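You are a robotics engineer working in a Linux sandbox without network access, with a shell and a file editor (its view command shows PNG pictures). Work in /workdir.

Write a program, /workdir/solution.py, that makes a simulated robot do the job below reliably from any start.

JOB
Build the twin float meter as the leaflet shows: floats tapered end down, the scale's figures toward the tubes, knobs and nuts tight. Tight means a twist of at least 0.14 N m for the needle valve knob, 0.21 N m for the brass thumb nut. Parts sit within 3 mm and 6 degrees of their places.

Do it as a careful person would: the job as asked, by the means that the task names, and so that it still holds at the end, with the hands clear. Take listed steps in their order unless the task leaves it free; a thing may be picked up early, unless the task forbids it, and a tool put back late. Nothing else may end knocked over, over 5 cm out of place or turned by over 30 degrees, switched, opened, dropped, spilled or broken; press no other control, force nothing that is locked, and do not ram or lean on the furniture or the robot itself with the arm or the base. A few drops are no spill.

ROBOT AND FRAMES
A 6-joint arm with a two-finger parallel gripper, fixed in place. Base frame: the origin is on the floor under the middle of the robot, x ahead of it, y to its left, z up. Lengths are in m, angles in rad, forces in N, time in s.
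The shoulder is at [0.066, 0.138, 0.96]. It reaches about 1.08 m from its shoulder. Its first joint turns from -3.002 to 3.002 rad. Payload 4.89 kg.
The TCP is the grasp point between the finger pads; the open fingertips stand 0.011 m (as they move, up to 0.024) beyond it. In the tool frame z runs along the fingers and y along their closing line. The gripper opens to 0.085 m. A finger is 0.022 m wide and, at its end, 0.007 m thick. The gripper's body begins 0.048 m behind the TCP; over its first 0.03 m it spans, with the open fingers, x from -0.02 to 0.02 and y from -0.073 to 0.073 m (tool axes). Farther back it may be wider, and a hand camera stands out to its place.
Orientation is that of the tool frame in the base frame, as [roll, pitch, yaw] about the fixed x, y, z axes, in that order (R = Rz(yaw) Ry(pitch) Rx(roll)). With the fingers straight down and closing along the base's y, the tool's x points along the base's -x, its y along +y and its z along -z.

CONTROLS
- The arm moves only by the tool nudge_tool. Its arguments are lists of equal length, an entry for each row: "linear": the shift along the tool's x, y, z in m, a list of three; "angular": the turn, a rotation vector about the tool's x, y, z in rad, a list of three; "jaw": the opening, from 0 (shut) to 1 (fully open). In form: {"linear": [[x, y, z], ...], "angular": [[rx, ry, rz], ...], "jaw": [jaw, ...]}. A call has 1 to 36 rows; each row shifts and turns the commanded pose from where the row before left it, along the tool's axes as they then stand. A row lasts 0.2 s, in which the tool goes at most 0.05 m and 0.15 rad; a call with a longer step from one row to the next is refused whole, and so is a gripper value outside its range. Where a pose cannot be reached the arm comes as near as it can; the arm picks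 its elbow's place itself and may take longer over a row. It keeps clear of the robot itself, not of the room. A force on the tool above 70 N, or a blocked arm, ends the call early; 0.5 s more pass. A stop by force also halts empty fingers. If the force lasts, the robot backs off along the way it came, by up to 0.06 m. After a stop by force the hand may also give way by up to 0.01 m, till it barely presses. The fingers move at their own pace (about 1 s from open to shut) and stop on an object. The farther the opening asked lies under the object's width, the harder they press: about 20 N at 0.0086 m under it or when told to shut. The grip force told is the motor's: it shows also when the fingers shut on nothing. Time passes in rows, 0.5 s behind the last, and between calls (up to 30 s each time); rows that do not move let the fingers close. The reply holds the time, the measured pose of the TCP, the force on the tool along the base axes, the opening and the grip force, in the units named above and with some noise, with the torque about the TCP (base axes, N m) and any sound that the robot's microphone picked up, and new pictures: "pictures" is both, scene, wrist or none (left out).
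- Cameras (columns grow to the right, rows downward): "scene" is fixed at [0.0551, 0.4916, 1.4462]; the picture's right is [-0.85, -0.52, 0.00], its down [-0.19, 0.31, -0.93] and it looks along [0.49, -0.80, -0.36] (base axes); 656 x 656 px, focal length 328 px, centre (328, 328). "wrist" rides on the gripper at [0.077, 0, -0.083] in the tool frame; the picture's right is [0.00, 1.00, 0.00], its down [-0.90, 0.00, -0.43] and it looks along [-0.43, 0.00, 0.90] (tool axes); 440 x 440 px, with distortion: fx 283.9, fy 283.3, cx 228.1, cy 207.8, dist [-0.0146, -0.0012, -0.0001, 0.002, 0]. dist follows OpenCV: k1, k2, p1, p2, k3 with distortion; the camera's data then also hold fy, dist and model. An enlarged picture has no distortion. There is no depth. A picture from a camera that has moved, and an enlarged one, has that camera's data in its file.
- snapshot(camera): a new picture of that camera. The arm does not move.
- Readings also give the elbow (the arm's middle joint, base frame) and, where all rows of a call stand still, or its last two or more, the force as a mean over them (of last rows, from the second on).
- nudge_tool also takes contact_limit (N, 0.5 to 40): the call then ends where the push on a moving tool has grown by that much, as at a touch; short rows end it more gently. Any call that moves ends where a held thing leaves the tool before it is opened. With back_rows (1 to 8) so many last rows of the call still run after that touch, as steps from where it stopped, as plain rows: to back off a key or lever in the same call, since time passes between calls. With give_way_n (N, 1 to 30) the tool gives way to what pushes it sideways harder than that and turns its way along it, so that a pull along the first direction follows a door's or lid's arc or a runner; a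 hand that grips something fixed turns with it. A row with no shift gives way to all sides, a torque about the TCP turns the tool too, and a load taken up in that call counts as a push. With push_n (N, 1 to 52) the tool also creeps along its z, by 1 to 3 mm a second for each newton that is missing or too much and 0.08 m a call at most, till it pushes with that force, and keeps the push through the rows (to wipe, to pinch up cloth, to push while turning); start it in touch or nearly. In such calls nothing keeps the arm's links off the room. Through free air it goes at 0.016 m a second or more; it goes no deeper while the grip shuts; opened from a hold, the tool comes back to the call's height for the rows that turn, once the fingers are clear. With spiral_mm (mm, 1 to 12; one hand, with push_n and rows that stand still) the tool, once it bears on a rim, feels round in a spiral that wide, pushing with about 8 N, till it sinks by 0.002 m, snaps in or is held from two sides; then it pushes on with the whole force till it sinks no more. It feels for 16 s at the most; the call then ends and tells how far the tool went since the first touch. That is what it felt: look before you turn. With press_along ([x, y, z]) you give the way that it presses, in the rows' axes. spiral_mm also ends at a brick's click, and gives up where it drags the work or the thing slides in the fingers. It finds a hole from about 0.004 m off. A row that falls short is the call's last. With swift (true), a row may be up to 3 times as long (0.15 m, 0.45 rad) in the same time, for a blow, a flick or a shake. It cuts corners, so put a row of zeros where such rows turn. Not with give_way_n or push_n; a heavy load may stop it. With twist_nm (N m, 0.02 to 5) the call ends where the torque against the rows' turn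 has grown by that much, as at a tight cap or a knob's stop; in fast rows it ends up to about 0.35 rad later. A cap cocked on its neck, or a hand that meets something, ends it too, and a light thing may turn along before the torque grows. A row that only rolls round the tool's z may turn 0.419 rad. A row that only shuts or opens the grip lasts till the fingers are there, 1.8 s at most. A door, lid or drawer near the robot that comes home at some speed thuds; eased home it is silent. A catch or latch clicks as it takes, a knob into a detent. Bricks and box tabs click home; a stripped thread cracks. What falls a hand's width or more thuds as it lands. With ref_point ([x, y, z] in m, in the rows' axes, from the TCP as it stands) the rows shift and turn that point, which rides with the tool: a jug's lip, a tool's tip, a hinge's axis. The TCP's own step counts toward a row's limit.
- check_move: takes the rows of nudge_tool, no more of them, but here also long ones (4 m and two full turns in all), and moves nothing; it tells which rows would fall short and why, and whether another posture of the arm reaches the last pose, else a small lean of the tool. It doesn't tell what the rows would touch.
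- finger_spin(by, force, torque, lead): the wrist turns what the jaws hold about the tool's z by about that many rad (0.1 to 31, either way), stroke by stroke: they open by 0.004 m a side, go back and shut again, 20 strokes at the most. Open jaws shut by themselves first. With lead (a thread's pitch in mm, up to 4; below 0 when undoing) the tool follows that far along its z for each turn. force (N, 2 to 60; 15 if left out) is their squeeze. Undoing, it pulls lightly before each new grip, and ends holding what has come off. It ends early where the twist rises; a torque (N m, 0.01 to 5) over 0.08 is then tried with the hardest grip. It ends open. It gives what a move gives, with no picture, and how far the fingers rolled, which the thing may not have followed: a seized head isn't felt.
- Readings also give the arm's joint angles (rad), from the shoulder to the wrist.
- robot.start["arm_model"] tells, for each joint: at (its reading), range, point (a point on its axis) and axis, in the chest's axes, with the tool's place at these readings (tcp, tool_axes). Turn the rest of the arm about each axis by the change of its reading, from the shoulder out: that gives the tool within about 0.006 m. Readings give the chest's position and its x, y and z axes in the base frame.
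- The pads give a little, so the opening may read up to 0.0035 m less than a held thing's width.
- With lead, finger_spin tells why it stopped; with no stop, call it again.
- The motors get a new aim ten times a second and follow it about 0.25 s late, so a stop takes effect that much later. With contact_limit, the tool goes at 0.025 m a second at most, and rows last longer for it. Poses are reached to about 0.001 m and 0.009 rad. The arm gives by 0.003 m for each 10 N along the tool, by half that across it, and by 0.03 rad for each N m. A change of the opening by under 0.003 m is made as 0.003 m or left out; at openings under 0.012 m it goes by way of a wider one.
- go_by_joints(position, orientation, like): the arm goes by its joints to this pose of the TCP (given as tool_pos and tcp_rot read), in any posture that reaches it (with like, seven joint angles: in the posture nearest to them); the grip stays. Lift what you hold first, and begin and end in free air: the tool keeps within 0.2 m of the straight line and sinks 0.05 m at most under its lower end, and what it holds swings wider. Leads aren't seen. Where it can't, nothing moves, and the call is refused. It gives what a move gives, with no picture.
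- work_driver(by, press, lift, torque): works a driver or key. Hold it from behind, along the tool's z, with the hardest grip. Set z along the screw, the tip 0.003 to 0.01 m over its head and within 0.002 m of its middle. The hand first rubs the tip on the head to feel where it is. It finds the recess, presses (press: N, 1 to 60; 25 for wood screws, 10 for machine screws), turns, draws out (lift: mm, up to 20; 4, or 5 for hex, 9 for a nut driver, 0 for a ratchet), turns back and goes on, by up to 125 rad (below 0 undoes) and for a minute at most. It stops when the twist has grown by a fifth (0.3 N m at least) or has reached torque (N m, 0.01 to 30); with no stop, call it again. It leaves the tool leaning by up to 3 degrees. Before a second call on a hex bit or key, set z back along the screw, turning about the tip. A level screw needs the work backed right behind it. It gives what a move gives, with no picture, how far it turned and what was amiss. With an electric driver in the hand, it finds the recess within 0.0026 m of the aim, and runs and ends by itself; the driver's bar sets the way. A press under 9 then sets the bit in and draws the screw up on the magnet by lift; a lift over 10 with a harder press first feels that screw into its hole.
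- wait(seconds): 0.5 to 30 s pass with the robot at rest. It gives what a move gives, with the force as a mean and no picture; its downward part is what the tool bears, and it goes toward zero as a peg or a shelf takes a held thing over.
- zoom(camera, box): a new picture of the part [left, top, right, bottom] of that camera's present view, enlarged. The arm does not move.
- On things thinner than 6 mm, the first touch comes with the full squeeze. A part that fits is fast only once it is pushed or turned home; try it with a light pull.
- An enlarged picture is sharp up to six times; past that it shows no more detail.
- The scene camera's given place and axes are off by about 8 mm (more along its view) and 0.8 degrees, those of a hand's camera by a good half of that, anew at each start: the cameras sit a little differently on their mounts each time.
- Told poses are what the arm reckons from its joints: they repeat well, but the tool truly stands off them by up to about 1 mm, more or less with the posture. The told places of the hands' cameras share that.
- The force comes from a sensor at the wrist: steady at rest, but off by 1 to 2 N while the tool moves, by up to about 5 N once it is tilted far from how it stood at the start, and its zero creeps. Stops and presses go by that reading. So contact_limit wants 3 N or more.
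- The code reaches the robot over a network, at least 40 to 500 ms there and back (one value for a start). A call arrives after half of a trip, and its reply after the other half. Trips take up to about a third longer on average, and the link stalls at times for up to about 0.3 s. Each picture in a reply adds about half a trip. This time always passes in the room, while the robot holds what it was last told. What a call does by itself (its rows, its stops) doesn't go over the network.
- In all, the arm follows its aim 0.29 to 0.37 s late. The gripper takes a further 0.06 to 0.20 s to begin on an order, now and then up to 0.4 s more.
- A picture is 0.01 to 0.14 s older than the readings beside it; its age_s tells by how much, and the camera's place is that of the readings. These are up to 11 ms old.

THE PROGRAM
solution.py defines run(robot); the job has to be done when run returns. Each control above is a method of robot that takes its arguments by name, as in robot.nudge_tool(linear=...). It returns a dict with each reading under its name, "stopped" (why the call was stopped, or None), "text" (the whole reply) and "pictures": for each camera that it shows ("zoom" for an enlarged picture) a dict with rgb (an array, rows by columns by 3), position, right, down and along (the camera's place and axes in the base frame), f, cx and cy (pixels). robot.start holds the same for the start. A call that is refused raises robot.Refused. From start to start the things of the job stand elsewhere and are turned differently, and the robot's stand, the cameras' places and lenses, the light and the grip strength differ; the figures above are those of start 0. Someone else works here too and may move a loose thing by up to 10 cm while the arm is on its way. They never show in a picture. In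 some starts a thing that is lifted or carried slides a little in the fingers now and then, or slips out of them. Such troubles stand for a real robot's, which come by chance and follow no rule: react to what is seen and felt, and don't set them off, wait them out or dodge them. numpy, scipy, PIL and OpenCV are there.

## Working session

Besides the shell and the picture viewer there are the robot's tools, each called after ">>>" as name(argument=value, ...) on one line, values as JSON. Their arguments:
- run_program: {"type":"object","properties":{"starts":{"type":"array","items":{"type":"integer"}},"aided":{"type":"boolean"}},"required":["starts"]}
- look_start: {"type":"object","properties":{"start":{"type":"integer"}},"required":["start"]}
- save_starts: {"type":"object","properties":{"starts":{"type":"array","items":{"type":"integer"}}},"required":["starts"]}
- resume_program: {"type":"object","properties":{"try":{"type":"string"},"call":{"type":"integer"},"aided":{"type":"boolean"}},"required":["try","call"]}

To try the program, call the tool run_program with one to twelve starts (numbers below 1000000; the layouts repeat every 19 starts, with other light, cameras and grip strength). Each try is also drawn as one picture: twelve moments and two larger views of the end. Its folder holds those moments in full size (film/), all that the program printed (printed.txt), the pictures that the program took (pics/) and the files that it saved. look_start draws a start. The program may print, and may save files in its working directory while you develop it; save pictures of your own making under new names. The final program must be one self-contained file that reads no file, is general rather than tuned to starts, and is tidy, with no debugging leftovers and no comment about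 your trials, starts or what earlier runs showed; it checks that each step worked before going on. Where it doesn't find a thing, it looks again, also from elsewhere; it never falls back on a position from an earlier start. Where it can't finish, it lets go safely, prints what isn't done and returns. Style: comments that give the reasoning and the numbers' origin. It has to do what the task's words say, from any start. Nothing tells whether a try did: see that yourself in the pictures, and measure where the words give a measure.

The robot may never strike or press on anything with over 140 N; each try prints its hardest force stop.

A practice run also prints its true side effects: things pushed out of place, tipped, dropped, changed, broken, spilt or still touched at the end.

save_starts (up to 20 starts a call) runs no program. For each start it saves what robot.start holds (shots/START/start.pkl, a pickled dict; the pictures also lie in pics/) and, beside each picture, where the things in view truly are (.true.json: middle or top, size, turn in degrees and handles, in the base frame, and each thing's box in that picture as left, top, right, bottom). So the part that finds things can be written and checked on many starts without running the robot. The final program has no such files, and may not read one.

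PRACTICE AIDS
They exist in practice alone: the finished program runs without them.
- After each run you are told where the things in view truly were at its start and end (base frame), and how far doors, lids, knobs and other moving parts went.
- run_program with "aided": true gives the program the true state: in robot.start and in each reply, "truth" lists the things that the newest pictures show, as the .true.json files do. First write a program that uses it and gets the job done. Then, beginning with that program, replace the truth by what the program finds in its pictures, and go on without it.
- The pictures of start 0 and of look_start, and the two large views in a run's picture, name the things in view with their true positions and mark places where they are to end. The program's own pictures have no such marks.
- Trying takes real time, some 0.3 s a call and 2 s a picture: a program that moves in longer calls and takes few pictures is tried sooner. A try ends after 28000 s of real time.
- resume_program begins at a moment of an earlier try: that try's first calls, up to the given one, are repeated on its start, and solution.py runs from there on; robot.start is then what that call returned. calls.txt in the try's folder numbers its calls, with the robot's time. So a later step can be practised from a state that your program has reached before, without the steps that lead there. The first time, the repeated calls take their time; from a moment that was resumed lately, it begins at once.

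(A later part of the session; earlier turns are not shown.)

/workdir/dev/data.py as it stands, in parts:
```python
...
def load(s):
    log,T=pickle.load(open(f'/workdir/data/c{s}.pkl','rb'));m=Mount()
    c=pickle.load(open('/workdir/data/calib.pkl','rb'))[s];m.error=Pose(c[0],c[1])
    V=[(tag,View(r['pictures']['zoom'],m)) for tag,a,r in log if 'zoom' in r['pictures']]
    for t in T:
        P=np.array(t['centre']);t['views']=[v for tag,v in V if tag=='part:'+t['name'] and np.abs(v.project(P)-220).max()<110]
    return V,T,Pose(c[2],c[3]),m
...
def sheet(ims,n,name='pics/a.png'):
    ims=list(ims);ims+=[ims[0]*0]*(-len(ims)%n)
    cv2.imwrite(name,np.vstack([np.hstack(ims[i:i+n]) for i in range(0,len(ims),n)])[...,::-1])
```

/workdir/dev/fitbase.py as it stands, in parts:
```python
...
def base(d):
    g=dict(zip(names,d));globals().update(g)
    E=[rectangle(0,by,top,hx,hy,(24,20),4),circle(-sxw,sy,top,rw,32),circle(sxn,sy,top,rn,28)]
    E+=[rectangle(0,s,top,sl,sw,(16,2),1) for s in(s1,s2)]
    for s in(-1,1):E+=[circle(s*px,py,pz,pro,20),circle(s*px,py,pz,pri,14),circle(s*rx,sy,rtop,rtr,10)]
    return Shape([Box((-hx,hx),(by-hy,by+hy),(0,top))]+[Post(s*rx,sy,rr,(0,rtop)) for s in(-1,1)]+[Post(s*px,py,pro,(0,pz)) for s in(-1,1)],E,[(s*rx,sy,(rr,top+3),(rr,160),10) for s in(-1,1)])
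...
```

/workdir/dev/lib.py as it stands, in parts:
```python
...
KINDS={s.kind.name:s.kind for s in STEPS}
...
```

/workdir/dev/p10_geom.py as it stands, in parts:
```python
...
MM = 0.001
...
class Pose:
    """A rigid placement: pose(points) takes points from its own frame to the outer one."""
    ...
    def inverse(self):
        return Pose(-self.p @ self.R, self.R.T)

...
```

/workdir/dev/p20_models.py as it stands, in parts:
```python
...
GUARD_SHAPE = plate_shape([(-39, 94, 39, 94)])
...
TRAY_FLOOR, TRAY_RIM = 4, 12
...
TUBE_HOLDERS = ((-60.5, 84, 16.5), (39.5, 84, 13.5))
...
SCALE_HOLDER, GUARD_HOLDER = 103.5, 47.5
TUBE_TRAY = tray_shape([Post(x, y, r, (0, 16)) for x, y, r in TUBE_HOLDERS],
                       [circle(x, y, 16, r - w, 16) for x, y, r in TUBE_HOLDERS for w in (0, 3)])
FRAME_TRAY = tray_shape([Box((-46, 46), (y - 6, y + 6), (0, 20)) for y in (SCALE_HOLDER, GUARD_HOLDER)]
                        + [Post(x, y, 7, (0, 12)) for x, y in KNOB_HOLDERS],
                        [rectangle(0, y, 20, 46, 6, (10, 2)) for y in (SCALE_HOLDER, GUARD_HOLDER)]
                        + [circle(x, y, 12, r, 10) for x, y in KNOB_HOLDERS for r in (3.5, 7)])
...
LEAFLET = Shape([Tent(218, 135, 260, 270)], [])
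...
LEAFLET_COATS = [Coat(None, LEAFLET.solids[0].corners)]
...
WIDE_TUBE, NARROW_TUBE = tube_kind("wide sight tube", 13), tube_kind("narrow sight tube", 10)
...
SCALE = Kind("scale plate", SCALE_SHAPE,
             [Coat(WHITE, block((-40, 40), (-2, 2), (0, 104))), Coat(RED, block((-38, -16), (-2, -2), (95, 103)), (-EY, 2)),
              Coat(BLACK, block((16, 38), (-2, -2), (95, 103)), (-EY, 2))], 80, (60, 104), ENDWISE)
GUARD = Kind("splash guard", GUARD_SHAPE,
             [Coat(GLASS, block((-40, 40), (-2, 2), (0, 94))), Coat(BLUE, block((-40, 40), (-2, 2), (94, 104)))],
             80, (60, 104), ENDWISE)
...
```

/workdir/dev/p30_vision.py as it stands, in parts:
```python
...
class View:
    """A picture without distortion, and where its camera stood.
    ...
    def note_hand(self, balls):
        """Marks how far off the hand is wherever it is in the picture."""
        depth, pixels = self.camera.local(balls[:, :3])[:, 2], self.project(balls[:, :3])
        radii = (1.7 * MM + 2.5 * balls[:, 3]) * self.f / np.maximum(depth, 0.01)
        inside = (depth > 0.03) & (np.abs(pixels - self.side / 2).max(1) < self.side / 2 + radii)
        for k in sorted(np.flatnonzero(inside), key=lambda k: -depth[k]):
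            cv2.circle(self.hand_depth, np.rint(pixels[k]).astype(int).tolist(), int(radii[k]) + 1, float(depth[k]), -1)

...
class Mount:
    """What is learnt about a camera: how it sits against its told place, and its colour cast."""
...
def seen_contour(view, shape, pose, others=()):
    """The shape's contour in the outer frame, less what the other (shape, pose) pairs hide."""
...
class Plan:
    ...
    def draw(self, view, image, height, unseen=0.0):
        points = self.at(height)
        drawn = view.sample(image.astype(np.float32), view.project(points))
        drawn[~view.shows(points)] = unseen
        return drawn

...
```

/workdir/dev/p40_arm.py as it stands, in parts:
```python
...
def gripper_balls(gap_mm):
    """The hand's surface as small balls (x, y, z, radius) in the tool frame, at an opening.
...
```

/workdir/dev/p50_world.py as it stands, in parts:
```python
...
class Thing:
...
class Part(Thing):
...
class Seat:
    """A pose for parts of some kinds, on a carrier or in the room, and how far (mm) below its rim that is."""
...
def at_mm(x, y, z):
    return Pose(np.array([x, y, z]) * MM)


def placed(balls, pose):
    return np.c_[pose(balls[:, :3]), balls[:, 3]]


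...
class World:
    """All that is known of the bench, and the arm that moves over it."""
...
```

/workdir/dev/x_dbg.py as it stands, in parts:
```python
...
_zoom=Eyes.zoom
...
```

```bash
cd /workdir; cat dev/p65_recognise.py; sed -n 1,263p dev/p10_geom.py
```

```text
# --------------------------------------------------------- recognising parts

@functools.lru_cache(None)
def attitudes(kind):
    """The ways in which a part may stand, lean or lie, as rotations."""
    if kind.turned:
        tilts = ((0, 1), (22, 8), (56, 12), (90, 20), (124, 12), (158, 8), (180, 1))
    else:
        tilts = ((0, 24), (90, 24), (-90, 24), (180, 24))
    return [turn(2 * np.pi * k / count * EZ) @ turn(np.radians(tilt) * EX) for tilt, count in tilts
            for k in range(count) if 0 <= tilt <= 90 or not kind.mirrored]


def is_level(R):
    return abs(R[2, 2]) > np.cos(0.02)


def in_sight(place, eye, things):
    return not any(blocked(np.array([place + 6 * MM * EZ]), eye, solid, thing.pose)[0]
                   for thing in things for solid in thing.shape.opaque if solid.high[2] > 25 * MM)


class Evidence:
    """What some views show of the paints, but for what the things that are known account for."""

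    def __init__(self, views, known):
        self.views, self.known, self.maps = views, known, {}

    def votes(self, view, paint):
        """For each pixel, from 1 (the paint) to -1 (another); 0 where it tells nothing."""
        if (view, paint) not in self.maps:
            open_to_view = np.ones(view.rgb.shape[:2], np.uint8)
            for thing in self.known:
                for coat in thing.coats:
                    points = thing.pose(coat.points)
                    if coat.paint in (None, paint) and view.camera.local(points)[:, 2].max() > 0.02:
                        cv2.fillConvexPoly(open_to_view, view.outline(points), 0, shift=4)
            self.maps[view, paint] = (2 * view.likeness(paint) - 1) * cv2.erode(open_to_view, np.ones((5, 5)))
        return self.maps[view, paint]

    def spots(self, paint, plan, height, allowed, count=6):
        """The places where the views agree best on a patch of the paint, at about a height."""
        votes = np.array([plan.draw(view, self.votes(view, paint), height) for view in self.views])
        share = np.maximum(votes, 0).sum(0) / np.maximum(np.abs(votes).sum(0), 1.5) * allowed
        share = cv2.GaussianBlur(share, (0, 0), 3 * MM / plan.cell)
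        places = []
        while len(places) < count and share.max() > 0.1:
            # A broad patch gives one place: its middle.
            _, patches = cv2.connectedComponents((share > 0.6 * share.max()).astype(np.uint8))
            patch = patches == patches.flat[share.argmax()]
            places.append(np.r_[plan.places[patch].mean(0), height])
            share[cv2.dilate(patch.astype(np.uint8), np.ones((round(16 * MM / plan.cell) | 1,) * 2)) > 0] = 0
        return places

    def near(self, place, count=4):
        """The views that show a place, one from each standpoint, those that show it best first."""
        def room(view):
            return min(view.side / 2 - np.abs(view.project(place) - view.side / 2).max(), 0.04 * view.scale(place))
        views = sorted((v for v in self.views if v.shows(place, 6) and in_sight(place, v.camera.p, self.known)),
                       key=room, reverse=True)
        return [v for k, v in enumerate(views)
                if all(np.linalg.norm(v.told.p - w.told.p) > 0.01 for w in views[:k])][:count]


class Shadows:
    """Slides a part's outlines, as the views would cast them on the floor, over the paints there."""
    CELLS = 64

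    def __init__(self, evidence, views, kind, place, floor):
        self.kind, self.views, self.place, self.floor = kind, views, place, floor
        self.plan = Plan(place, kind.shape.size * 1.1, kind.shape.size * 2.2 / self.CELLS)
        self.paints = list(dict.fromkeys(coat.paint for coat in kind.coats))
        self.spectra = np.fft.rfft2([[self.plan.draw(view, evidence.votes(view, paint), floor)
                                      for paint in self.paints] for view in views])

    def slide(self, R):
        """The votes that the part gathers in an attitude where it gathers most, and its pose there."""
        pose = Pose(self.place - R @ self.kind.shape.middle, R)
        pose = pose.shifted((self.floor - pose(self.kind.hull)[:, 2].min()) * EZ)
        labels = np.zeros((len(self.views), self.CELLS, self.CELLS), np.uint8)
        for view, drawn in zip(self.views, labels):
            eye = view.camera.p
            for coat in self.kind.coats:
                if coat.shows(pose.local(eye)):
                    rays = pose(coat.points) - eye
                    cast = eye[:2] + rays[:, :2] * (self.floor - eye[2]) / np.minimum(rays[:, 2:], -0.02)
                    cells = np.rint(16 * (cast - self.plan.corner) / self.plan.cell).astype(np.int32)
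                    cv2.fillConvexPoly(drawn, cv2.convexHull(cells), 1 + self.paints.index(coat.paint), shift=4)
        outlines = labels[:, None] == 1 + np.arange(len(self.paints))[:, None, None]
        votes = np.fft.irfft2((self.spectra * np.fft.rfft2(outlines).conj()).sum((0, 1)))
        reach = self.CELLS // 4
        votes = np.roll(votes, (reach, reach), (0, 1))[:2 * reach + 1, :2 * reach + 1]
        row, column = np.unravel_index(votes.argmax(), votes.shape)
        return votes.max(), pose.shifted(np.array([column - reach, row - reach, 0]) * self.plan.cell)

    def polish(self, votes, pose):
        """Tries small turns of the part; one that stands level stays so."""
        for step in (0.16, 0.08, 0.04, 0.02):
            axes = [EZ] + [unit(np.cross(pose.axis, EZ)), pose.axis][:0 if is_level(pose.R) else 2 - self.kind.turned]
            for axis in axes:
                tries = [self.slide(turn(s * step * axis) @ pose.R) for s in (-1, 1)]
                votes, pose = max([(votes, pose)] + tries, key=lambda t: t[0])
        return pose


def rest(world, kind, pose):
    """The pose moved onto the floor that its lowest point is near to."""
    points = pose(kind.hull)
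    lowest = points[points[:, 2] < points[:, 2].min() + 0.5 * MM].mean(0)
    return pose.shifted((world.floor(lowest + 3 * MM * EZ) - points[:, 2].min()) * EZ)


class Finding:
    """A part fitted to some views from a first pose, and how well they bear it out.

    `cover` is the share of its outline that has the right paint, `spill` the share of the rim
    round it that has its paint too, and `support` the share of its edges that are seen.
    """

    def __init__(self, evidence, views, kind, pose, stiffness, search):
        others = [(thing.shape, thing.pose) for thing in evidence.known
                  if np.linalg.norm(thing.middle - pose.p) < thing.shape.size / 2 + 0.12]
        wide = max(kind.shape.size / 30 / MM, 2.5)
        fit = Fit(views, kind.shape, pose, (wide, 0.8 * wide, 0.6 * wide, 1.5, 1.5, 1, 1), stiffness, others, search)
        self.kind, self.pose, self.support, self.points = kind, fit.pose, fit.support, fit.points
        inside, outside = [[0]], [[-1]]
        for view, slack in zip(views, fit.slack):
            pose, labels = fit.pose.shifted(slack), np.zeros(view.rgb.shape[:2], np.uint8)
            for k, coat in enumerate(kind.coats):
                if coat.shows(pose.local(view.camera.p)):
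                    cv2.fillConvexPoly(labels, view.outline(pose(coat.points)), k + 1, shift=4)
            scale = view.scale(pose(kind.shape.middle))
            rim = cv2.dilate(labels, np.ones((round(6 * MM * scale) | 1,) * 2)) > 0
            free, stride = np.isinf(view.hand_depth), max(round((scale * 0.7 * MM) ** 2), 1)
            inside += [evidence.votes(view, coat.paint)[(labels == k + 1) & free][::stride] for k, coat in enumerate(kind.coats)]
            outside.append(evidence.votes(view, kind.paint)[rim & (labels == 0) & free][::stride])
        self.cover, self.spill = (np.maximum(v, 0).sum() / max(np.abs(v).sum(), 0.5 * len(v))
                                  for v in map(np.concatenate, (inside, outside)))
        discord = 0.1 * np.mean((fit.slack ** 2).sum(1)) / (2 * MM) ** 2
        self.quality = self.cover - self.spill + self.support - discord

    @property
    def middle(self):
        return self.pose(self.kind.shape.middle)


def resting(world, evidence, views, kind, pose, search):
    """The finding for a loose part: it stays on its floor, and level if it was."""
    tilting = 1e5 if is_level(pose.R) else 0
    finding = Finding(evidence, views, kind, pose, (0, 0, 1e3, tilting, tilting, 0), search)
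    settled = rest(world, kind, finding.pose)
    if abs(settled.p[2] - finding.pose.p[2]) > 0.5 * MM:
        finding = Finding(evidence, views, kind, settled, (0, 0, 1e3, tilting, tilting, 0), 4)
    return finding


WELL_SEEN = 0.65  # a right pose shows 0.7 to 0.9 of an opaque part's edges, a wrong one about 0.3


def likeliest(findings):
    """Edges that are found count for a pose and those that are missing against it, however many it has."""
    most = max(f.points for f in findings)
    return max(findings, key=lambda f: f.quality - f.support + (f.support - 0.3) * f.points / most + 0.04 * is_level(f.pose.R))


def shaken(world, evidence, views, finding):
    """Fits again from attitudes close by while many edges are missing: the fit may have caught on wrong ones."""
    kind = finding.kind
    for step in np.array([9, 14]) * MM / kind.shape.size:
        if finding.support > WELL_SEEN:
            break
        axes = [heading(k * np.pi / 3) for k in range(6)] + [s * EZ for s in (-1, -0.5, 0.5, 1) if not kind.turned]
        poses = [rest(world, kind, finding.pose.turned(step * axis, finding.middle)) for axis in axes]
        finding = likeliest([finding] + [resting(world, evidence, views, kind, pose, 4) for pose in poses])
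    upright = EZ * np.sign(finding.pose.axis[2])
    if not is_level(finding.pose.R) and angle(finding.pose.axis, upright) < 0.2:
        pose = rest(world, kind, finding.pose.turned(swing(finding.pose.axis, upright), finding.middle))
        finding = likeliest([finding, resting(world, evidence, views, kind, pose, 4)])
    return finding


def face_forward(views, pose):
    """The scale's pose with its face on the side where the views show its red corner."""
    def votes(pose):
        corner = pose(segment((-36, -2, 99), (-18, -2, 99), 9).points)
        return sum((view.sample(view.likeness(RED), view.project(corner)[None]) - 0.3).mean()
                   for view in views if pose.local(view.camera.p)[1] < -0.05 and view.shows(corner).all())
    return max(pose, pose @ level_pose((0, 0, 0), np.pi), key=votes)


def recognise(world, evidence, kind, place, thorough=True):
    """The best finding for a part of a kind that may be near a place, or None without a view of it."""
    holders = [seat.pose for seat in world.holders
               if kind in seat.kinds and np.linalg.norm(seat.pose(kind.shape.middle) - place) < 15 * MM]
    for ways in (attitudes(kind)[::3], attitudes(kind))[:1 + thorough]:
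        views = evidence.near(place)
        if not views:
            return None
        shadows = Shadows(evidence, views, kind, place, world.floor(place))
        tries = sorted((shadows.slide(R) for R in ways), key=lambda t: -t[0])
        place = tries[0][1](kind.shape.middle)
    # Either end up is always tried, and the best few of the other attitudes that differ from each other.
    level, tilted = [], []
    for votes, pose in tries:
        picks, most = (level, 1 + thorough) if is_level(pose.R) else (tilted, 1 + 2 * thorough)
        if len(picks) < most and all(angle(pose.axis, other.axis) > 0.6 for other in picks):
            picks.append(shadows.polish(votes, pose))
    search = 2 + kind.shape.size / 15 / MM
    findings = [likeliest([resting(world, evidence, views, kind, pose, search) for pose in poses])
                for poses in (level + holders, tilted) if poses]
    if thorough and likeliest(findings).support < WELL_SEEN:
        findings = [shaken(world, evidence, views, finding) for finding in findings]
    best = likeliest(findings)
    if kind is SCALE:
        best.pose = face_forward(views, best.pose)
    return best
import contextlib
import functools
import itertools

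import cv2
import numpy as np
from scipy.optimize import least_squares
from scipy.spatial.transform import Rotation

MM = 0.001
EX, EY, EZ = np.eye(3)


# ------------------------------------------------------------------ geometry

def unit(v):
    v = np.asarray(v, float)
    return v / np.maximum(np.linalg.norm(v, axis=-1, keepdims=True), 1e-12)


def turn(vector):
    """The rotation matrix of a rotation vector."""
    return cv2.Rodrigues(np.asarray(vector, float))[0]


def turn_vector(R):
    return Rotation.from_matrix(R).as_rotvec()


def swing(a, b):
    """The rotation vector of the shortest turn that takes direction a to b."""
    axis = np.cross(a, b)
    if np.linalg.norm(axis) < 1e-9:
        axis = np.cross(a, EX if abs(a[0]) < 0.9 else EY)
    return unit(axis) * angle(a, b)


def angle(a, b):
    return float(np.arctan2(np.linalg.norm(np.cross(a, b)), np.dot(a, b)))


def heading(azimuth):
    return np.array([np.cos(azimuth), np.sin(azimuth), 0.0])


def wrap(a):
    return (a + np.pi) % (2 * np.pi) - np.pi


class Pose:
    """A rigid placement: pose(points) takes points from its own frame to the outer one."""

    def __init__(self, p=(0, 0, 0), R=None):
        self.p = np.array(p, float)
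        self.R = np.eye(3) if R is None else np.array(R, float)

    def __call__(self, points):
        return np.asarray(points, float) @ self.R.T + self.p

    def __matmul__(self, other):
        return Pose(self(other.p), self.R @ other.R)

    def local(self, points):
        return (np.asarray(points, float) - self.p) @ self.R

    def inverse(self):
        return Pose(-self.p @ self.R, self.R.T)

    def shifted(self, by):
        return Pose(self.p + by, self.R)

    def turned(self, vector, about):
        R = turn(vector)
        return Pose(about + R @ (self.p - about), R @ self.R)

    @property
    def axis(self):
        return self.R[:, 2]

    @property
    def yaw(self):
        return float(np.arctan2(self.R[1, 0], self.R[0, 0]))


def level_pose(p, yaw=0.0):
    return Pose(p, turn(yaw * EZ))


# -------------------------------------------------------------------- shapes
# A shape tells the signed distance of points to its surface (for clearances and for what hides
# what) and its contour as seen from an eye (for fitting it to pictures). Sizes are given in mm.

STEP_EDGE, DARK_LINE = 0, 1


class Contour:
    """Points on visible edges, with the edges' directions and their kind."""

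    def __init__(self, points, tangents, kinds=STEP_EDGE):
        self.points = np.asarray(points, float).reshape(-1, 3)
        self.tangents = np.broadcast_to(tangents, self.points.shape)
        self.kinds = np.broadcast_to(kinds, len(self.points))

    def __getitem__(self, keep):
        return Contour(self.points[keep], self.tangents[keep], self.kinds[keep])

    def placed(self, pose):
        return Contour(pose(self.points), self.tangents @ pose.R.T, self.kinds)

    @staticmethod
    def join(pieces):
        return Contour(*(np.concatenate([getattr(c, name) for c in pieces])
                         for name in ("points", "tangents", "kinds")))


def segment(a, b, count):
    a, b = np.array(a, float), np.array(b, float)
    return Contour((a + np.outer((np.arange(count) + 0.5) / count, b - a)) * MM, unit(b - a))


def circle(x, y, z, radius, count=36, kind=STEP_EDGE):
    t = (np.arange(count) + 0.5) * 2 * np.pi / count
    c, s, o = np.cos(t), np.sin(t), np.zeros(count)
    return Contour((np.c_[c, s, o] * radius + [x, y, z]) * MM, np.c_[-s, c, o], kind)


def rectangle(x, y, z, half_x, half_y, counts, corner=2.0):
    """A level rectangle's sides, without its rounded corners."""
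    sides = []
    for s in (-1, 1):
        sides.append(segment((x - half_x + corner, y + s * half_y, z),
                             (x + half_x - corner, y + s * half_y, z), counts[0]))
        sides.append(segment((x + s * half_x, y - half_y + corner, z),
                             (x + s * half_x, y + half_y - corner, z), counts[1]))
    return Contour.join(sides)


def flanks(eye, x, y, low, high, count):
    """The two outline edges of an upright cone frustum; low and high are (radius, height)."""
    towards = np.arctan2(eye[1] / MM - y, eye[0] / MM - x)
    reach = max(np.hypot(eye[0] / MM - x, eye[1] / MM - y), 1e-6)
    slope = (high[0] - low[0]) / (high[1] - low[1])
    spread = np.arccos(np.clip((low[0] + slope * (eye[2] / MM - low[1])) / reach, -1, 1))
    return Contour.join([segment(heading(a) * low[0] + [x, y, low[1]],
                                 heading(a) * high[0] + [x, y, high[1]], count)
                         for a in (towards - spread, towards + spread)])


class Box:
    def __init__(self, xs, ys, zs):
        self.low, self.high = np.array([xs, ys, zs], float).T * MM

    def distance(self, points):
        out = np.maximum(self.low - points, points - self.high)
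        return np.linalg.norm(np.maximum(out, 0), axis=-1) + np.minimum(out.max(-1), 0)


class Tent:
    """A roof on the ground: its ridge runs along x, `front` behind the edge at y = 0."""

    def __init__(self, half, front, back, height):
        self.low, self.high = np.array([[-half, 0, 0], [half, back, height]]) * MM
        self.corners = np.array([(s * half, y, z) for s in (-1, 1) for y, z in ((0, 0), (front, height), (back, 0))]) * MM
        self.normals = unit([(1, 0, 0), (-1, 0, 0), (0, -height, front), (0, height, back - front)])
        self.offsets = (self.corners @ self.normals.T).max(0)

    def distance(self, points):
        return (points @ self.normals.T - self.offsets).max(-1)


def box_corners(solid):
    """The corners of the box round a solid or a shape."""
    return np.array(list(itertools.product(*zip(solid.low, solid.high))))


class Post:
    """An upright solid cylinder."""

    def __init__(self, x, y, radius, zs):
        self.middle, self.radius = np.array([x, y]) * MM, radius * MM
        self.low = np.array([x - radius, y - radius, zs[0]]) * MM
        self.high = np.array([x + radius, y + radius, zs[1]]) * MM

    def distance(self, points):
        side = np.hypot(points[..., 0] - self.middle[0], points[..., 1] - self.middle[1]) - self.radius
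        end = np.maximum(self.low[2] - points[..., 2], points[..., 2] - self.high[2])
        return np.hypot(np.maximum(side, 0), np.maximum(end, 0)) + np.minimum(np.maximum(side, end), 0)


def blocked(points, eye, solid, pose=None, skin=0.15 * MM):
    """Which of the points are hidden from the eye by the solid, which stands at the pose."""
    if pose is not None:
        points, eye = pose.local(points), pose.local(eye)
    ray = eye - points
    length = np.linalg.norm(ray, axis=1)
    ray = ray / length[:, None]
    with np.errstate(divide="ignore", invalid="ignore"):
        a, b = (solid.low - MM - points) / ray, (solid.high + MM - points) / ray
    enter = np.maximum(np.nanmax(np.minimum(a, b), 1), 0.4 * MM)
    leave = np.minimum(np.nanmin(np.maximum(a, b), 1), length)
    hidden = np.zeros(len(points), bool)
    near = np.flatnonzero(enter < leave)
    if len(near):
        # The steps are closest where the ray sets out, since a point's own body hides it there.
        t = enter[near, None] + (leave - enter)[near, None] * np.linspace(0, 1, 22) ** 1.5
        hidden[near] = (solid.distance(points[near, None] + t[..., None] * ray[near, None]) < -skin).any(1)
    return hidden


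class Shape:
    """A thing made of simple solids, with the edges by which it is recognised."""

    def __init__(self, solids, edges, posts=(), clear=False):
        self.solids, self.fixed_edges, self.posts = solids, edges, posts
        self.opaque = [] if clear else solids
        self.low = np.min([s.low for s in solids], 0)
        self.high = np.max([s.high for s in solids], 0)
        self.middle = (self.low + self.high) / 2
        self.size = float(np.linalg.norm(self.high - self.low))

    def all_edges(self, eye):
        return Contour.join(self.fixed_edges + [flanks(eye, *post) for post in self.posts])

    def contour(self, eye):
        edges = self.all_edges(eye)
        hidden = np.zeros(len(edges.points), bool)
        for solid in self.opaque:
            hidden |= blocked(edges.points, eye, solid)
        return edges[~hidden]


class Lathe:
    """A solid of revolution about z; its profile lists (radius, height) round the material."""
    CELL, MARGIN = 0.1, 3.0

    def __init__(self, profile):
        profile = np.array(profile, float)
        radius, height = profile.max(0)
        self.low = np.array([-radius, -radius, 0]) * MM
        self.high = np.array([radius, radius, height]) * MM
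        # The distances are tabled over a section through the whole body, then halved at the axis.
        columns, rows = int((radius + self.MARGIN) / self.CELL), int((height + 2 * self.MARGIN) / self.CELL)
        section = np.zeros((rows, 2 * columns + 1), np.uint8)
        for side in (-1, 1):
            outline = np.c_[columns + side * profile[:, 0] / self.CELL, (profile[:, 1] + self.MARGIN) / self.CELL]
            cv2.fillPoly(section, [np.round(outline).astype(np.int32)], 1)
        outside, inside = (cv2.distanceTransform(m, cv2.DIST_L2, 5) for m in (1 - section, section))
        self.table = ((outside - np.maximum(inside - 1, 0)) * self.CELL * MM)[:, columns:]

    def distance(self, points):
        r = np.hypot(points[..., 0], points[..., 1]) / (self.CELL * MM)
        z = (points[..., 2] / MM + self.MARGIN) / self.CELL
        column, row = np.minimum(r, self.table.shape[1] - 1), np.clip(z, 0, self.table.shape[0] - 1)
        beyond = np.hypot(r - column, z - row) * self.CELL * MM
        return self.table[np.rint(row).astype(int), np.rint(column).astype(int)] + beyond


def turned_shape(profile, marks=()):
    """A turned part. Its profile starts on the axis and runs out, up and back in."""
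    edges = [circle(0, 0, z, r, int(14 + 2 * r)) for r, z in profile if r > 0]
    posts = [(0, 0, low, high, int(np.clip((high[1] - low[1]) / 1.5, 1, 16)))
             for low, high in zip(profile, profile[1:]) if high[1] - low[1] > 1.4]
    return Shape([Lathe(profile)], edges + list(marks), posts)
```

```bash
cd /workdir; cat dev/lib.py dev/data.py; cat dev/u3.py | head -40; ls runs/013_start0 runs/013_start0/pics | head -20
```

```text
import glob,pickle,sys,time
for _p in sorted(glob.glob('/workdir/dev/p[0-9][0-9]_*.py')): exec(compile(open(_p).read(),_p,'exec'))
exec(open('/workdir/dev/x_dbg.py').read())
exec(open('/workdir/dev/data.py').read())
KINDS={s.kind.name:s.kind for s in STEPS}
def say(*a): print(*a)
def keep(*a,**k): pass
import pickle
def load(s):
    log,T=pickle.load(open(f'/workdir/data/c{s}.pkl','rb'));m=Mount()
    c=pickle.load(open('/workdir/data/calib.pkl','rb'))[s];m.error=Pose(c[0],c[1])
    V=[(tag,View(r['pictures']['zoom'],m)) for tag,a,r in log if 'zoom' in r['pictures']]
    for t in T:
        P=np.array(t['centre']);t['views']=[v for tag,v in V if tag=='part:'+t['name'] and np.abs(v.project(P)-220).max()<110]
    return V,T,Pose(c[2],c[3]),m
def draw(v,items,k=1,crop=None):
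    im=cv2.resize(v.rgb,None,fx=k,fy=k,interpolation=cv2.INTER_CUBIC)
    for pts in items:
        for u in v.project(pts): cv2.circle(im,tuple(np.rint((u+0.5)*k-0.5).astype(int).tolist()),1 if k>1 else 0,(255,0,255),-1)
    if crop is not None:
        u=(v.project(crop[0])*k).astype(int);h=crop[1];im=cv2.copyMakeBorder(im,h,h,h,h,0)[u[1]:u[1]+2*h,u[0]:u[0]+2*h]
    return im
def sheet(ims,n,name='pics/a.png'):
    ims=list(ims);ims+=[ims[0]*0]*(-len(ims)%n)
    cv2.imwrite(name,np.vstack([np.hstack(ims[i:i+n]) for i in range(0,len(ims),n)])[...,::-1])
import sys;__name__='x';exec(open('dev/t15.py').read())
class R: pass
def fullworld(s):
    w0,V,T,P,vs=mkworld(s);r=R();r.start=pickle.load(open(f'shots/{s}/start.pkl','rb'))
    w=World(r);w.base.pose=P;w.things=[t for t in w0.things if not isinstance(t,Part)];w.parts=[t for t in w0.things if isinstance(t,Part)]
    for t in T:
        if t['name'] in KINDS and not KINDS[t['name']].plate:
            k=KINDS[t['name']];pose=level_pose([*t['centre'][:2],t['foot_top_z'][0]],np.radians(t['yaw']))
            if t['tilt']>3:
                f=recognise(w,Evidence(t['views'],[]),k,np.array(t['centre']));pose=f.pose
            w.parts.append(Part(k,pose))
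    f=Finder(w);f.bench=P;f.outline=P([(-.53,-.249,0),(.53,-.249,0),(.53,.37,0),(-.53,.37,0)])[:,:2].astype(np.float32)
    tray=[t for t in w.things if t.shape is FRAME_TRAY][0]
    w.holders=[Seat([SCALE, GUARD], at_mm(0, y, TRAY_FLOOR), tray, 16) for y in (SCALE_HOLDER, GUARD_HOLDER)]
    return w,f,Hands(w,f)
if __name__=='x' and sys.argv[0].endswith('u3.py'):
  for s in map(int,sys.argv[1:]):
    w,f,h=fullworld(s);line=f'{s} spot {mm(f.bench.local(f.free_spot(None)))}'
    for st in STEPS:
        seat=Seat([st.kind],st.release,w.base,st.depth);part=min((p for p in w.parts if p.kind is st.kind and p.on_base is None),key=lambda p:np.linalg.norm(p.middle-seat.pose.p))
        t0=time.time();m=plan_move(w,part,seat.pose,6)
        if m.take is None:
            ms=[plan_move(w,part,g.pose) for g in h.stopovers(part)[:2]];line+=f' | {st.kind.name} STAGE {[round(m.cost,1) for m in ms]} t{time.time()-t0:.1f}'
        else: line+=f' | {m.cost:.1f} L{np.degrees(angle(m.grip.tool.axis,-EZ)):.0f} b{m.grip.bearing*1000:.0f}'+(f' t{time.time()-t0:.1f}' if time.time()-t0>2 else '')
        part.on_base=st.release;w.move_base(w.base.pose)
        if st.kind in THREADS: sc=Screwing(h,part);line+=f' W{sc.low:.2f}:{sc.high:.2f}'
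        part.on_base=st.end;w.move_base(w.base.pose)
    print(line,flush=True)
runs/013_start0:
calls.txt
events.pkl
film
film.png
log.txt
pics
printed.txt
solution.py

runs/013_start0/pics:
000_scene.json
000_scene.png
000_wrist.json
000_wrist.png
002_zoom.json
002_zoom.png
005_zoom.json
005_zoom.png
007_zoom.json
```

```bash
cd /workdir; cat > dev/ev.py <<'EOF'
# rebuilds worlds and views from a run's events.pkl
exec(open('/workdir/dev/lib.py').read())
class R_: pass
def up(x): return Pose(x[1],x[2]) if isinstance(x,tuple) and len(x)==3 and isinstance(x[0],str) and x[0]=='pose' else x
def events(run):
    out=[]
    with open(f'/workdir/runs/{run}/events.pkl','rb') as f:
        while True:
            try: e=pickle.load(f)
            except EOFError: break
            e={k:up(v) for k,v in e.items()};e['run']=run;out.append(e)
    return out
def views_of(e):
    m=Mount();m.error=up(e['mount'][0]);m.gain=e['mount'][1];V=[]
    for n,told,f,c,tool,gap in e['views']:
        rgb=cv2.imread(f"/workdir/runs/{e['run']}/pics/{n:03d}_zoom.png")[...,::-1].copy();told=up(told)
        v=View(dict(rgb=rgb,f=f,cx=c[0]+.5,cy=c[1]+.5,right=told.R[:,0],down=told.R[:,1],along=told.R[:,2],position=told.p),m)
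        v.tool=up(tool);v.number=n;v.note_hand(placed(gripper_balls(round(gap/MM)),v.tool));V.append(v)
    return V
def world_of(e):
    r=R_();r.start=pickle.load(open('/workdir/shots/0/start.pkl','rb'));w=World(r)
    w.arm.pose=w.arm.aim=e['tool'];w.arm.gap=e['gap'];w.in_hand=e['in_hand']
    for name,tube,pose,mounted in e['things']:
        pose=up(pose)
        if name=='meter base': w.base.pose=pose
        elif name=='leaflet': w.things.append(Thing(name,LEAFLET,pose,LEAFLET_COATS))
        elif name=='tray':
            t=Thing(name,TUBE_TRAY if tube else FRAME_TRAY,pose);w.things.append(t)
            w.holders+=[Seat([kind], at_mm(x, y, TRAY_FLOOR), t, 12) for kind, (x, y, _) in zip((WIDE_TUBE, NARROW_TUBE), TUBE_HOLDERS)] if tube else [Seat([SCALE, GUARD], at_mm(0, y, TRAY_FLOOR), t, 16) for y in (SCALE_HOLDER, GUARD_HOLDER)]
        elif name in KINDS:
            p=Part(KINDS[name],pose);w.parts.append(p)
            if mounted: p.on_base=w.base.pose.inverse()@pose
            if name==e['held'] and w.held is None: w.held=p
    return w
def cont(v,shape,pose,others=()): return seen_contour(v,shape,pose,others).points
EOF
cat > dev/v1.py <<'EOF'
exec(open('/workdir/dev/ev.py').read())
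E=[e for e in events('013_start0') if e['tag'] in('inhand','hover') and e['part'] in('splash guard',)]
ims=[]
for e in E[:4]:
    v=views_of(e)[0];print(e['tag'],e['n'],v.f)
    ims.append(draw(v,[cont(v,GUARD_SHAPE,e['pose'])],1) if 0 else v.rgb)
for e in E[:4]:
    v=views_of(e)[0];ims.append(draw(v,[cont(v,GUARD_SHAPE,e['pose'])],1))
sheet(ims,4)
EOF
OMP_NUM_THREADS=1 python3 dev/v1.py
```

```text
hover 306 498.6
inhand 311 444.1
inhand 314 444.1[ WARN:0@0.639] global loadsave.cpp:275 findDecoder imread_('/workdir/runs/013_start0/pics/316_zoom.png'): can't open/read file: check file path/integrity
Traceback (most recent call last):
  File "/workdir/dev/v1.py", line 5, in <module>
    v=views_of(e)[0];print(e['tag'],e['n'],v.f)
      ~~~~~~~~^^^
  File "<string>", line 16, in views_of
TypeError: 'NoneType' object is not subscriptable
```

View /workdir/pics/a.png

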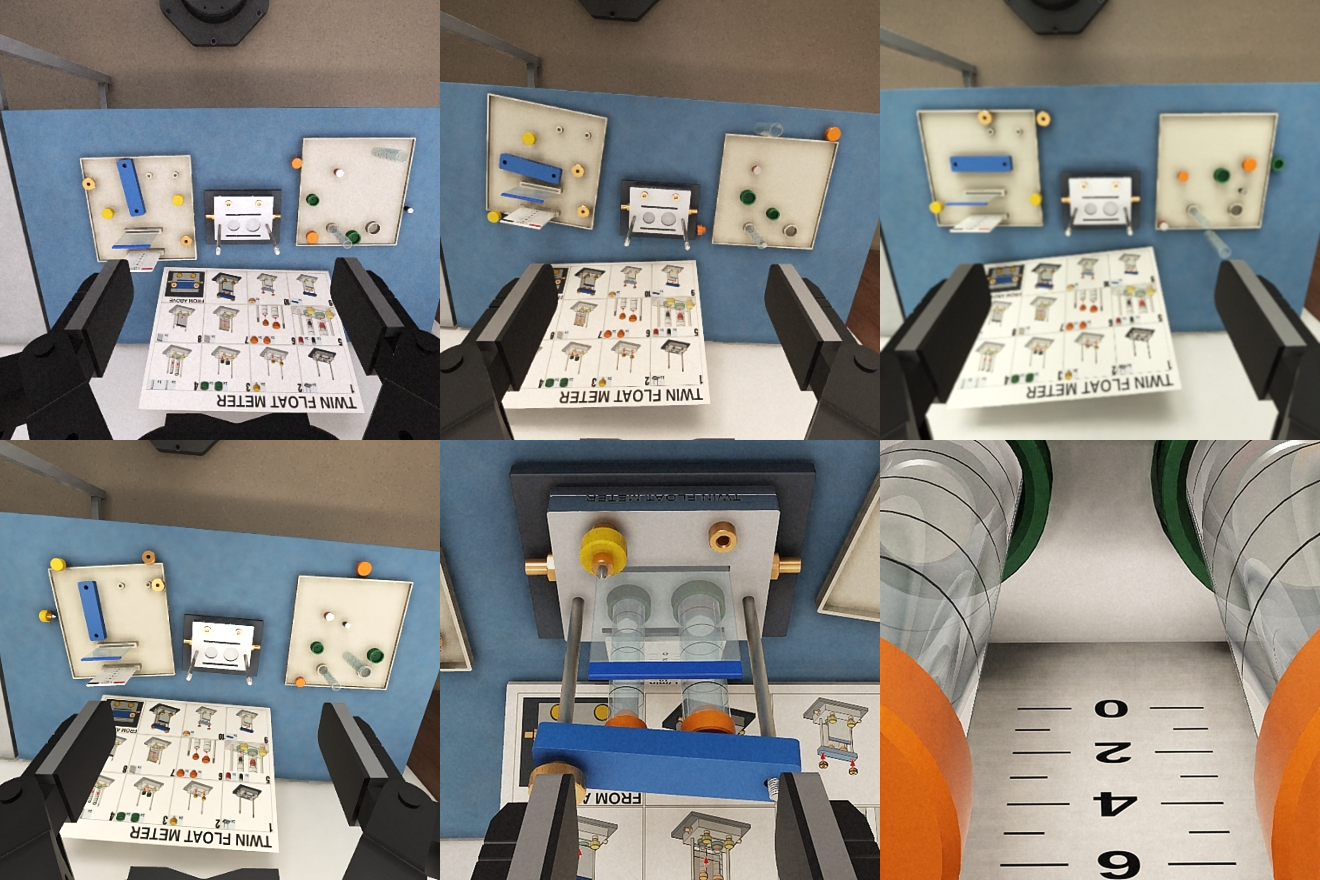

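```bash
cd /workdir; for r in 0 3 10 13; do ls runs/013_start$r/pics/*.png | wc -l; ls runs/013_start$r/pics/*.png | sed 's/.*\///' | tail -32 | tr '\n' ' '; echo; done; du -sh runs/013_start0; cat runs/013_start0/printed.txt
```

```text
172
459_zoom.png 460_zoom.png 462_zoom.png 463_zoom.png 464_zoom.png 465_zoom.png 467_zoom.png 468_zoom.png 469_zoom.png 470_zoom.png 472_zoom.png 473_zoom.png 474_zoom.png 475_zoom.png 478_zoom.png 479_zoom.png 480_zoom.png 481_zoom.png 483_zoom.png 485_zoom.png 488_zoom.png 493_zoom.png 495_zoom.png 496_zoom.png 503_zoom.png 506_zoom.png 511_zoom.png 513_zoom.png 514_zoom.png 521_zoom.png 525_zoom.png 527_zoom.png 
164
472_zoom.png 474_zoom.png 542_zoom.png 543_zoom.png 612_zoom.png 679_zoom.png 747_zoom.png 819_zoom.png 821_zoom.png 824_zoom.png 826_zoom.png 831_zoom.png 834_zoom.png 835_zoom.png 844_zoom.png 848_zoom.png 853_zoom.png 855_zoom.png 856_zoom.png 863_zoom.png 867_zoom.png 872_zoom.png 874_zoom.png 875_zoom.png 882_zoom.png 884_zoom.png 889_zoom.png 891_zoom.png 892_zoom.png 900_zoom.png 904_zoom.png 906_zoom.png 
250
524_zoom.png 525_zoom.png 526_zoom.png 527_zoom.png 529_zoom.png 530_zoom.png 531_zoom.png 532_zoom.png 535_zoom.png 536_zoom.png 537_zoom.png 538_zoom.png 540_zoom.png 541_zoom.png 542_zoom.png 543_zoom.png 545_zoom.png 546_zoom.png 547_zoom.png 548_zoom.png 550_zoom.png 551_zoom.png 552_zoom.png 553_zoom.png 555_zoom.png 556_zoom.png 557_zoom.png 558_zoom.png 560_zoom.png 562_zoom.png 565_zoom.png 568_zoom.png 
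200
580_zoom.png 585_zoom.png 588_zoom.png 590_zoom.png 591_zoom.png 604_zoom.png 609_zoom.png 613_zoom.png 615_zoom.png 618_zoom.png 623_zoom.png 625_zoom.png 626_zoom.png 658_zoom.png 662_zoom.png 666_zoom.png 668_zoom.png 671_zoom.png 677_zoom.png 679_zoom.png 680_zoom.png 687_zoom.png 689_zoom.png 693_zoom.png 695_zoom.png 698_zoom.png 703_zoom.png 705_zoom.png 706_zoom.png 714_zoom.png 718_zoom.png 720_zoom.png 
56M	runs/013_start0
brass thumb nut: it isn't where it was seen
```

```bash
cd /workdir; cat runs/013_start0/pics/527_zoom.json; echo; python3 - <<'EOF'
import re
s=open('/workdir/dev/ev.py').read()
s=s.replace('''        rgb=cv2.imread(f"/workdir/runs/{e['run']}/pics/{n:03d}_zoom.png")[...,::-1].copy();told=up(told)''','''        told=up(told);rgb=cv2.imread(picfile(e['run'],told.p,f,c))[...,::-1].copy()''')
s=s.replace("def views_of(e):",'''import json
@functools.lru_cache(None)
def picindex(run):
    fs=sorted(glob.glob(f'/workdir/runs/{run}/pics/*_zoom.json'));js=[json.load(open(f)) for f in fs]
    js=[j.get('camera',j) if isinstance(j.get('camera'),dict) else j for j in js]
    return fs,np.array([[*np.multiply(j['position'],1e4),j['f'],j['cx'],j['cy']] for j in js])
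def picfile(run,p,f,c):
    fs,A=picindex(run);d=np.abs(A-[*(p*1e4),f,c[0]+.5,c[1]+.5]).sum(1);assert d.min()<3,d.min()
    return fs[d.argmin()][:-4]+'png'
def views_of(e):''')
open('/workdir/dev/ev.py','w').write(s)
EOF
OMP_NUM_THREADS=1 python3 dev/v1.py
```

```text
{"position": [0.6931, -0.1788, 1.0879], "right": [0.9528, -0.3036, -0.0034], "down": [-0.1861, -0.5925, 0.7838], "along": [-0.24, -0.7461, -0.621], "f": 705.2, "cx": 220.8, "cy": 224.4, "age_s": 0.086}
hover 306 498.6
inhand 311 444.1
inhand 314 444.1
inhand 316 444.2
```

View /workdir/pics/a.png

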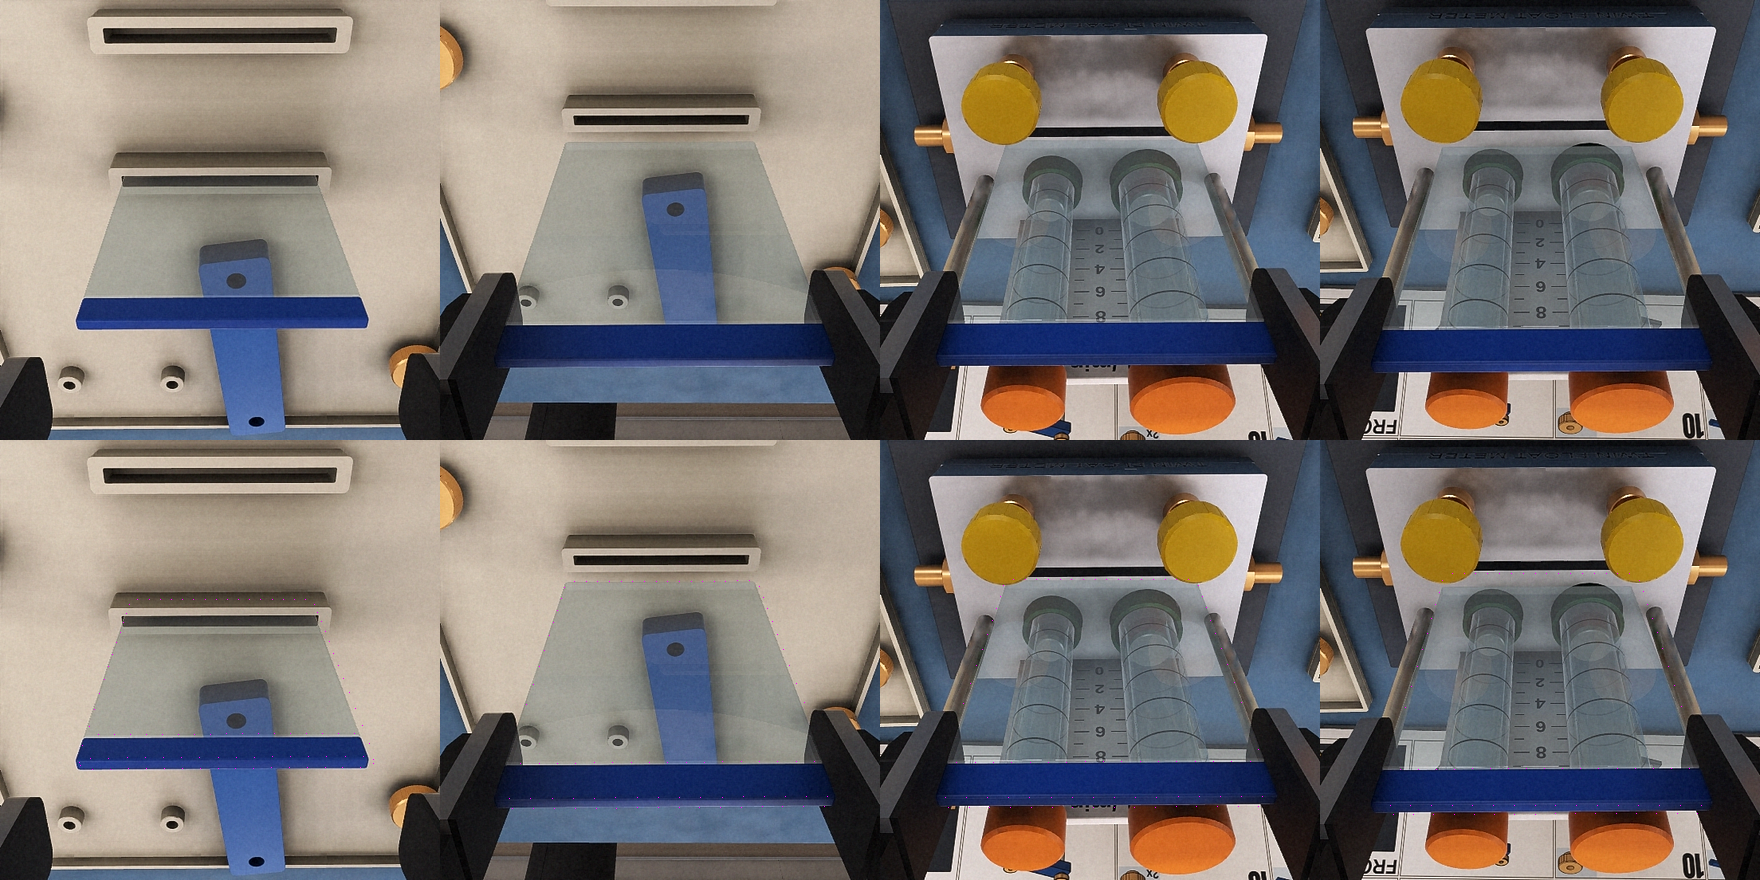

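```bash
cd /workdir; cat > dev/v1.py <<'EOF'
exec(open('/workdir/dev/ev.py').read())
rows=[]
for run,ks in (('013_start0',(0,1,3)),('013_start13',(0,1,3))):
  E=[e for e in events(run) if e['tag'] in('inhand',) and e['part'] in('splash guard',)]
  ref=E[0]['tool'].inverse()@E[0]['fit']
  for k in ks:
    e=E[k];v=views_of(e)[0];pose=e['tool']@ref
    # redraw in the frame of the first picture, with the first fit
    v0=views_of(E[0])[0];s=v0.f/v.f;M=np.array([[s,0,v0.centre[0]-s*v.centre[0]],[0,s,v0.centre[1]-s*v.centre[1]]])
    v0.rgb=cv2.warpAffine(v.rgb,M,(440,440),flags=cv2.INTER_CUBIC)
    im=draw(v0,[cont(v0,GUARD_SHAPE,E[0]['fit'])],2)
    rows.append(np.vstack([im[200:380,200:740],im[600:780,340:880]]))
sheet(rows,3)
EOF
OMP_NUM_THREADS=1 python3 dev/v1.py; grep -h "inhand" runs/013_start*/log.txt | grep False | cut -c1-150
```

```text
   624  314 inhand 0.37 79 [0.51, 0.47, 0.51, 0.46, 0.5] False [5.5, 2.1, -0.2] [-0.4  4.1 -0.2] gap 80.0
   628  316 inhand 0.39 79 [0.66, 0.71, 0.43, 0.43, 0.45] False [-9.1, -0.9, -0.4] [ 0.  -7.5 -0.1] gap 80.0
   262  127 inhand 0.78 75 [0.92, 0.92, 0.52, 0.92, 0.51] False [0.2, 0.2, 0.9] [-0.1  0.6  0. ] gap 26.0
   455  227 inhand 0.53 76 [0.68, 0.68, 0.68, 0.69, 0.65] False [0.9, -0.4, -0.8] [ 0.   2.5 -0. ] gap 17.5
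   585  303 inhand 0.6 48 [0.7, 0.7, 0.64, 0.7, 0.63] False [1.0, -0.1, -1.1] [ 0.1 -0.8 -0.1] gap 12.3
   630  310 inhand 0.4 78 [0.63, 0.4, 0.66, 0.24, 0.42] False [7.0, 2.1, -3.0] [ 0.1  1.9 -0.3] gap 79.9
   726  379 inhand 0.36 82 [0.46, 0.42, 0.53, 0.43, 0.45] False [6.0, 1.6, -3.9] [ 0.2  3.5 -0.1] gap 79.9
   793  404 inhand 0.37 69 [0.66, 0.41, 0.85, 0.51, 0.39] False [8.3, -0.3, -7.4] [0.2 7.5 0.7] gap 79.9
   800  406 inhand 0.47 53 [0.74, 0.58, 0.62, 0.25, 0.41] False [0.4, -0.3, -1.4] [-0.1  2.1 -0.3] gap 79.9
  1024  538 inhand 0.53 77 [0.66, 0.43, 0.65, 0.34, 0.4] False [3.4, -0.6, 0.3] [ 0.1  2.2 -0.2] gap 79.9
   245  116 inhand 0.33 119 [0.76, 0.76, 0.76, 0.41, 0.39] False [1.1, -0.0, 3.4] [ 0.1 -0.4 -0.1] gap 25.6
   281  135 inhand 0.71 76 [0.83, 0.83, 0.56, 0.3, 0.41] False [1.2, -0.3, 0.7] [ 0.   0.9 -0. ] gap 25.6
   719  355 inhand 0.34 81 [0.64, 0.45, 0.29, 0.46, 0.53] False [3.7, 1.5, 2.8] [-0.3  0.8 -0.2] gap 79.9
   723  357 inhand 0.52 83 [0.62, 0.5, 0.45, 0.43, 0.48] False [0.2, -2.4, 0.6] [ 0.2  0.6 -0.2] gap 79.9
```

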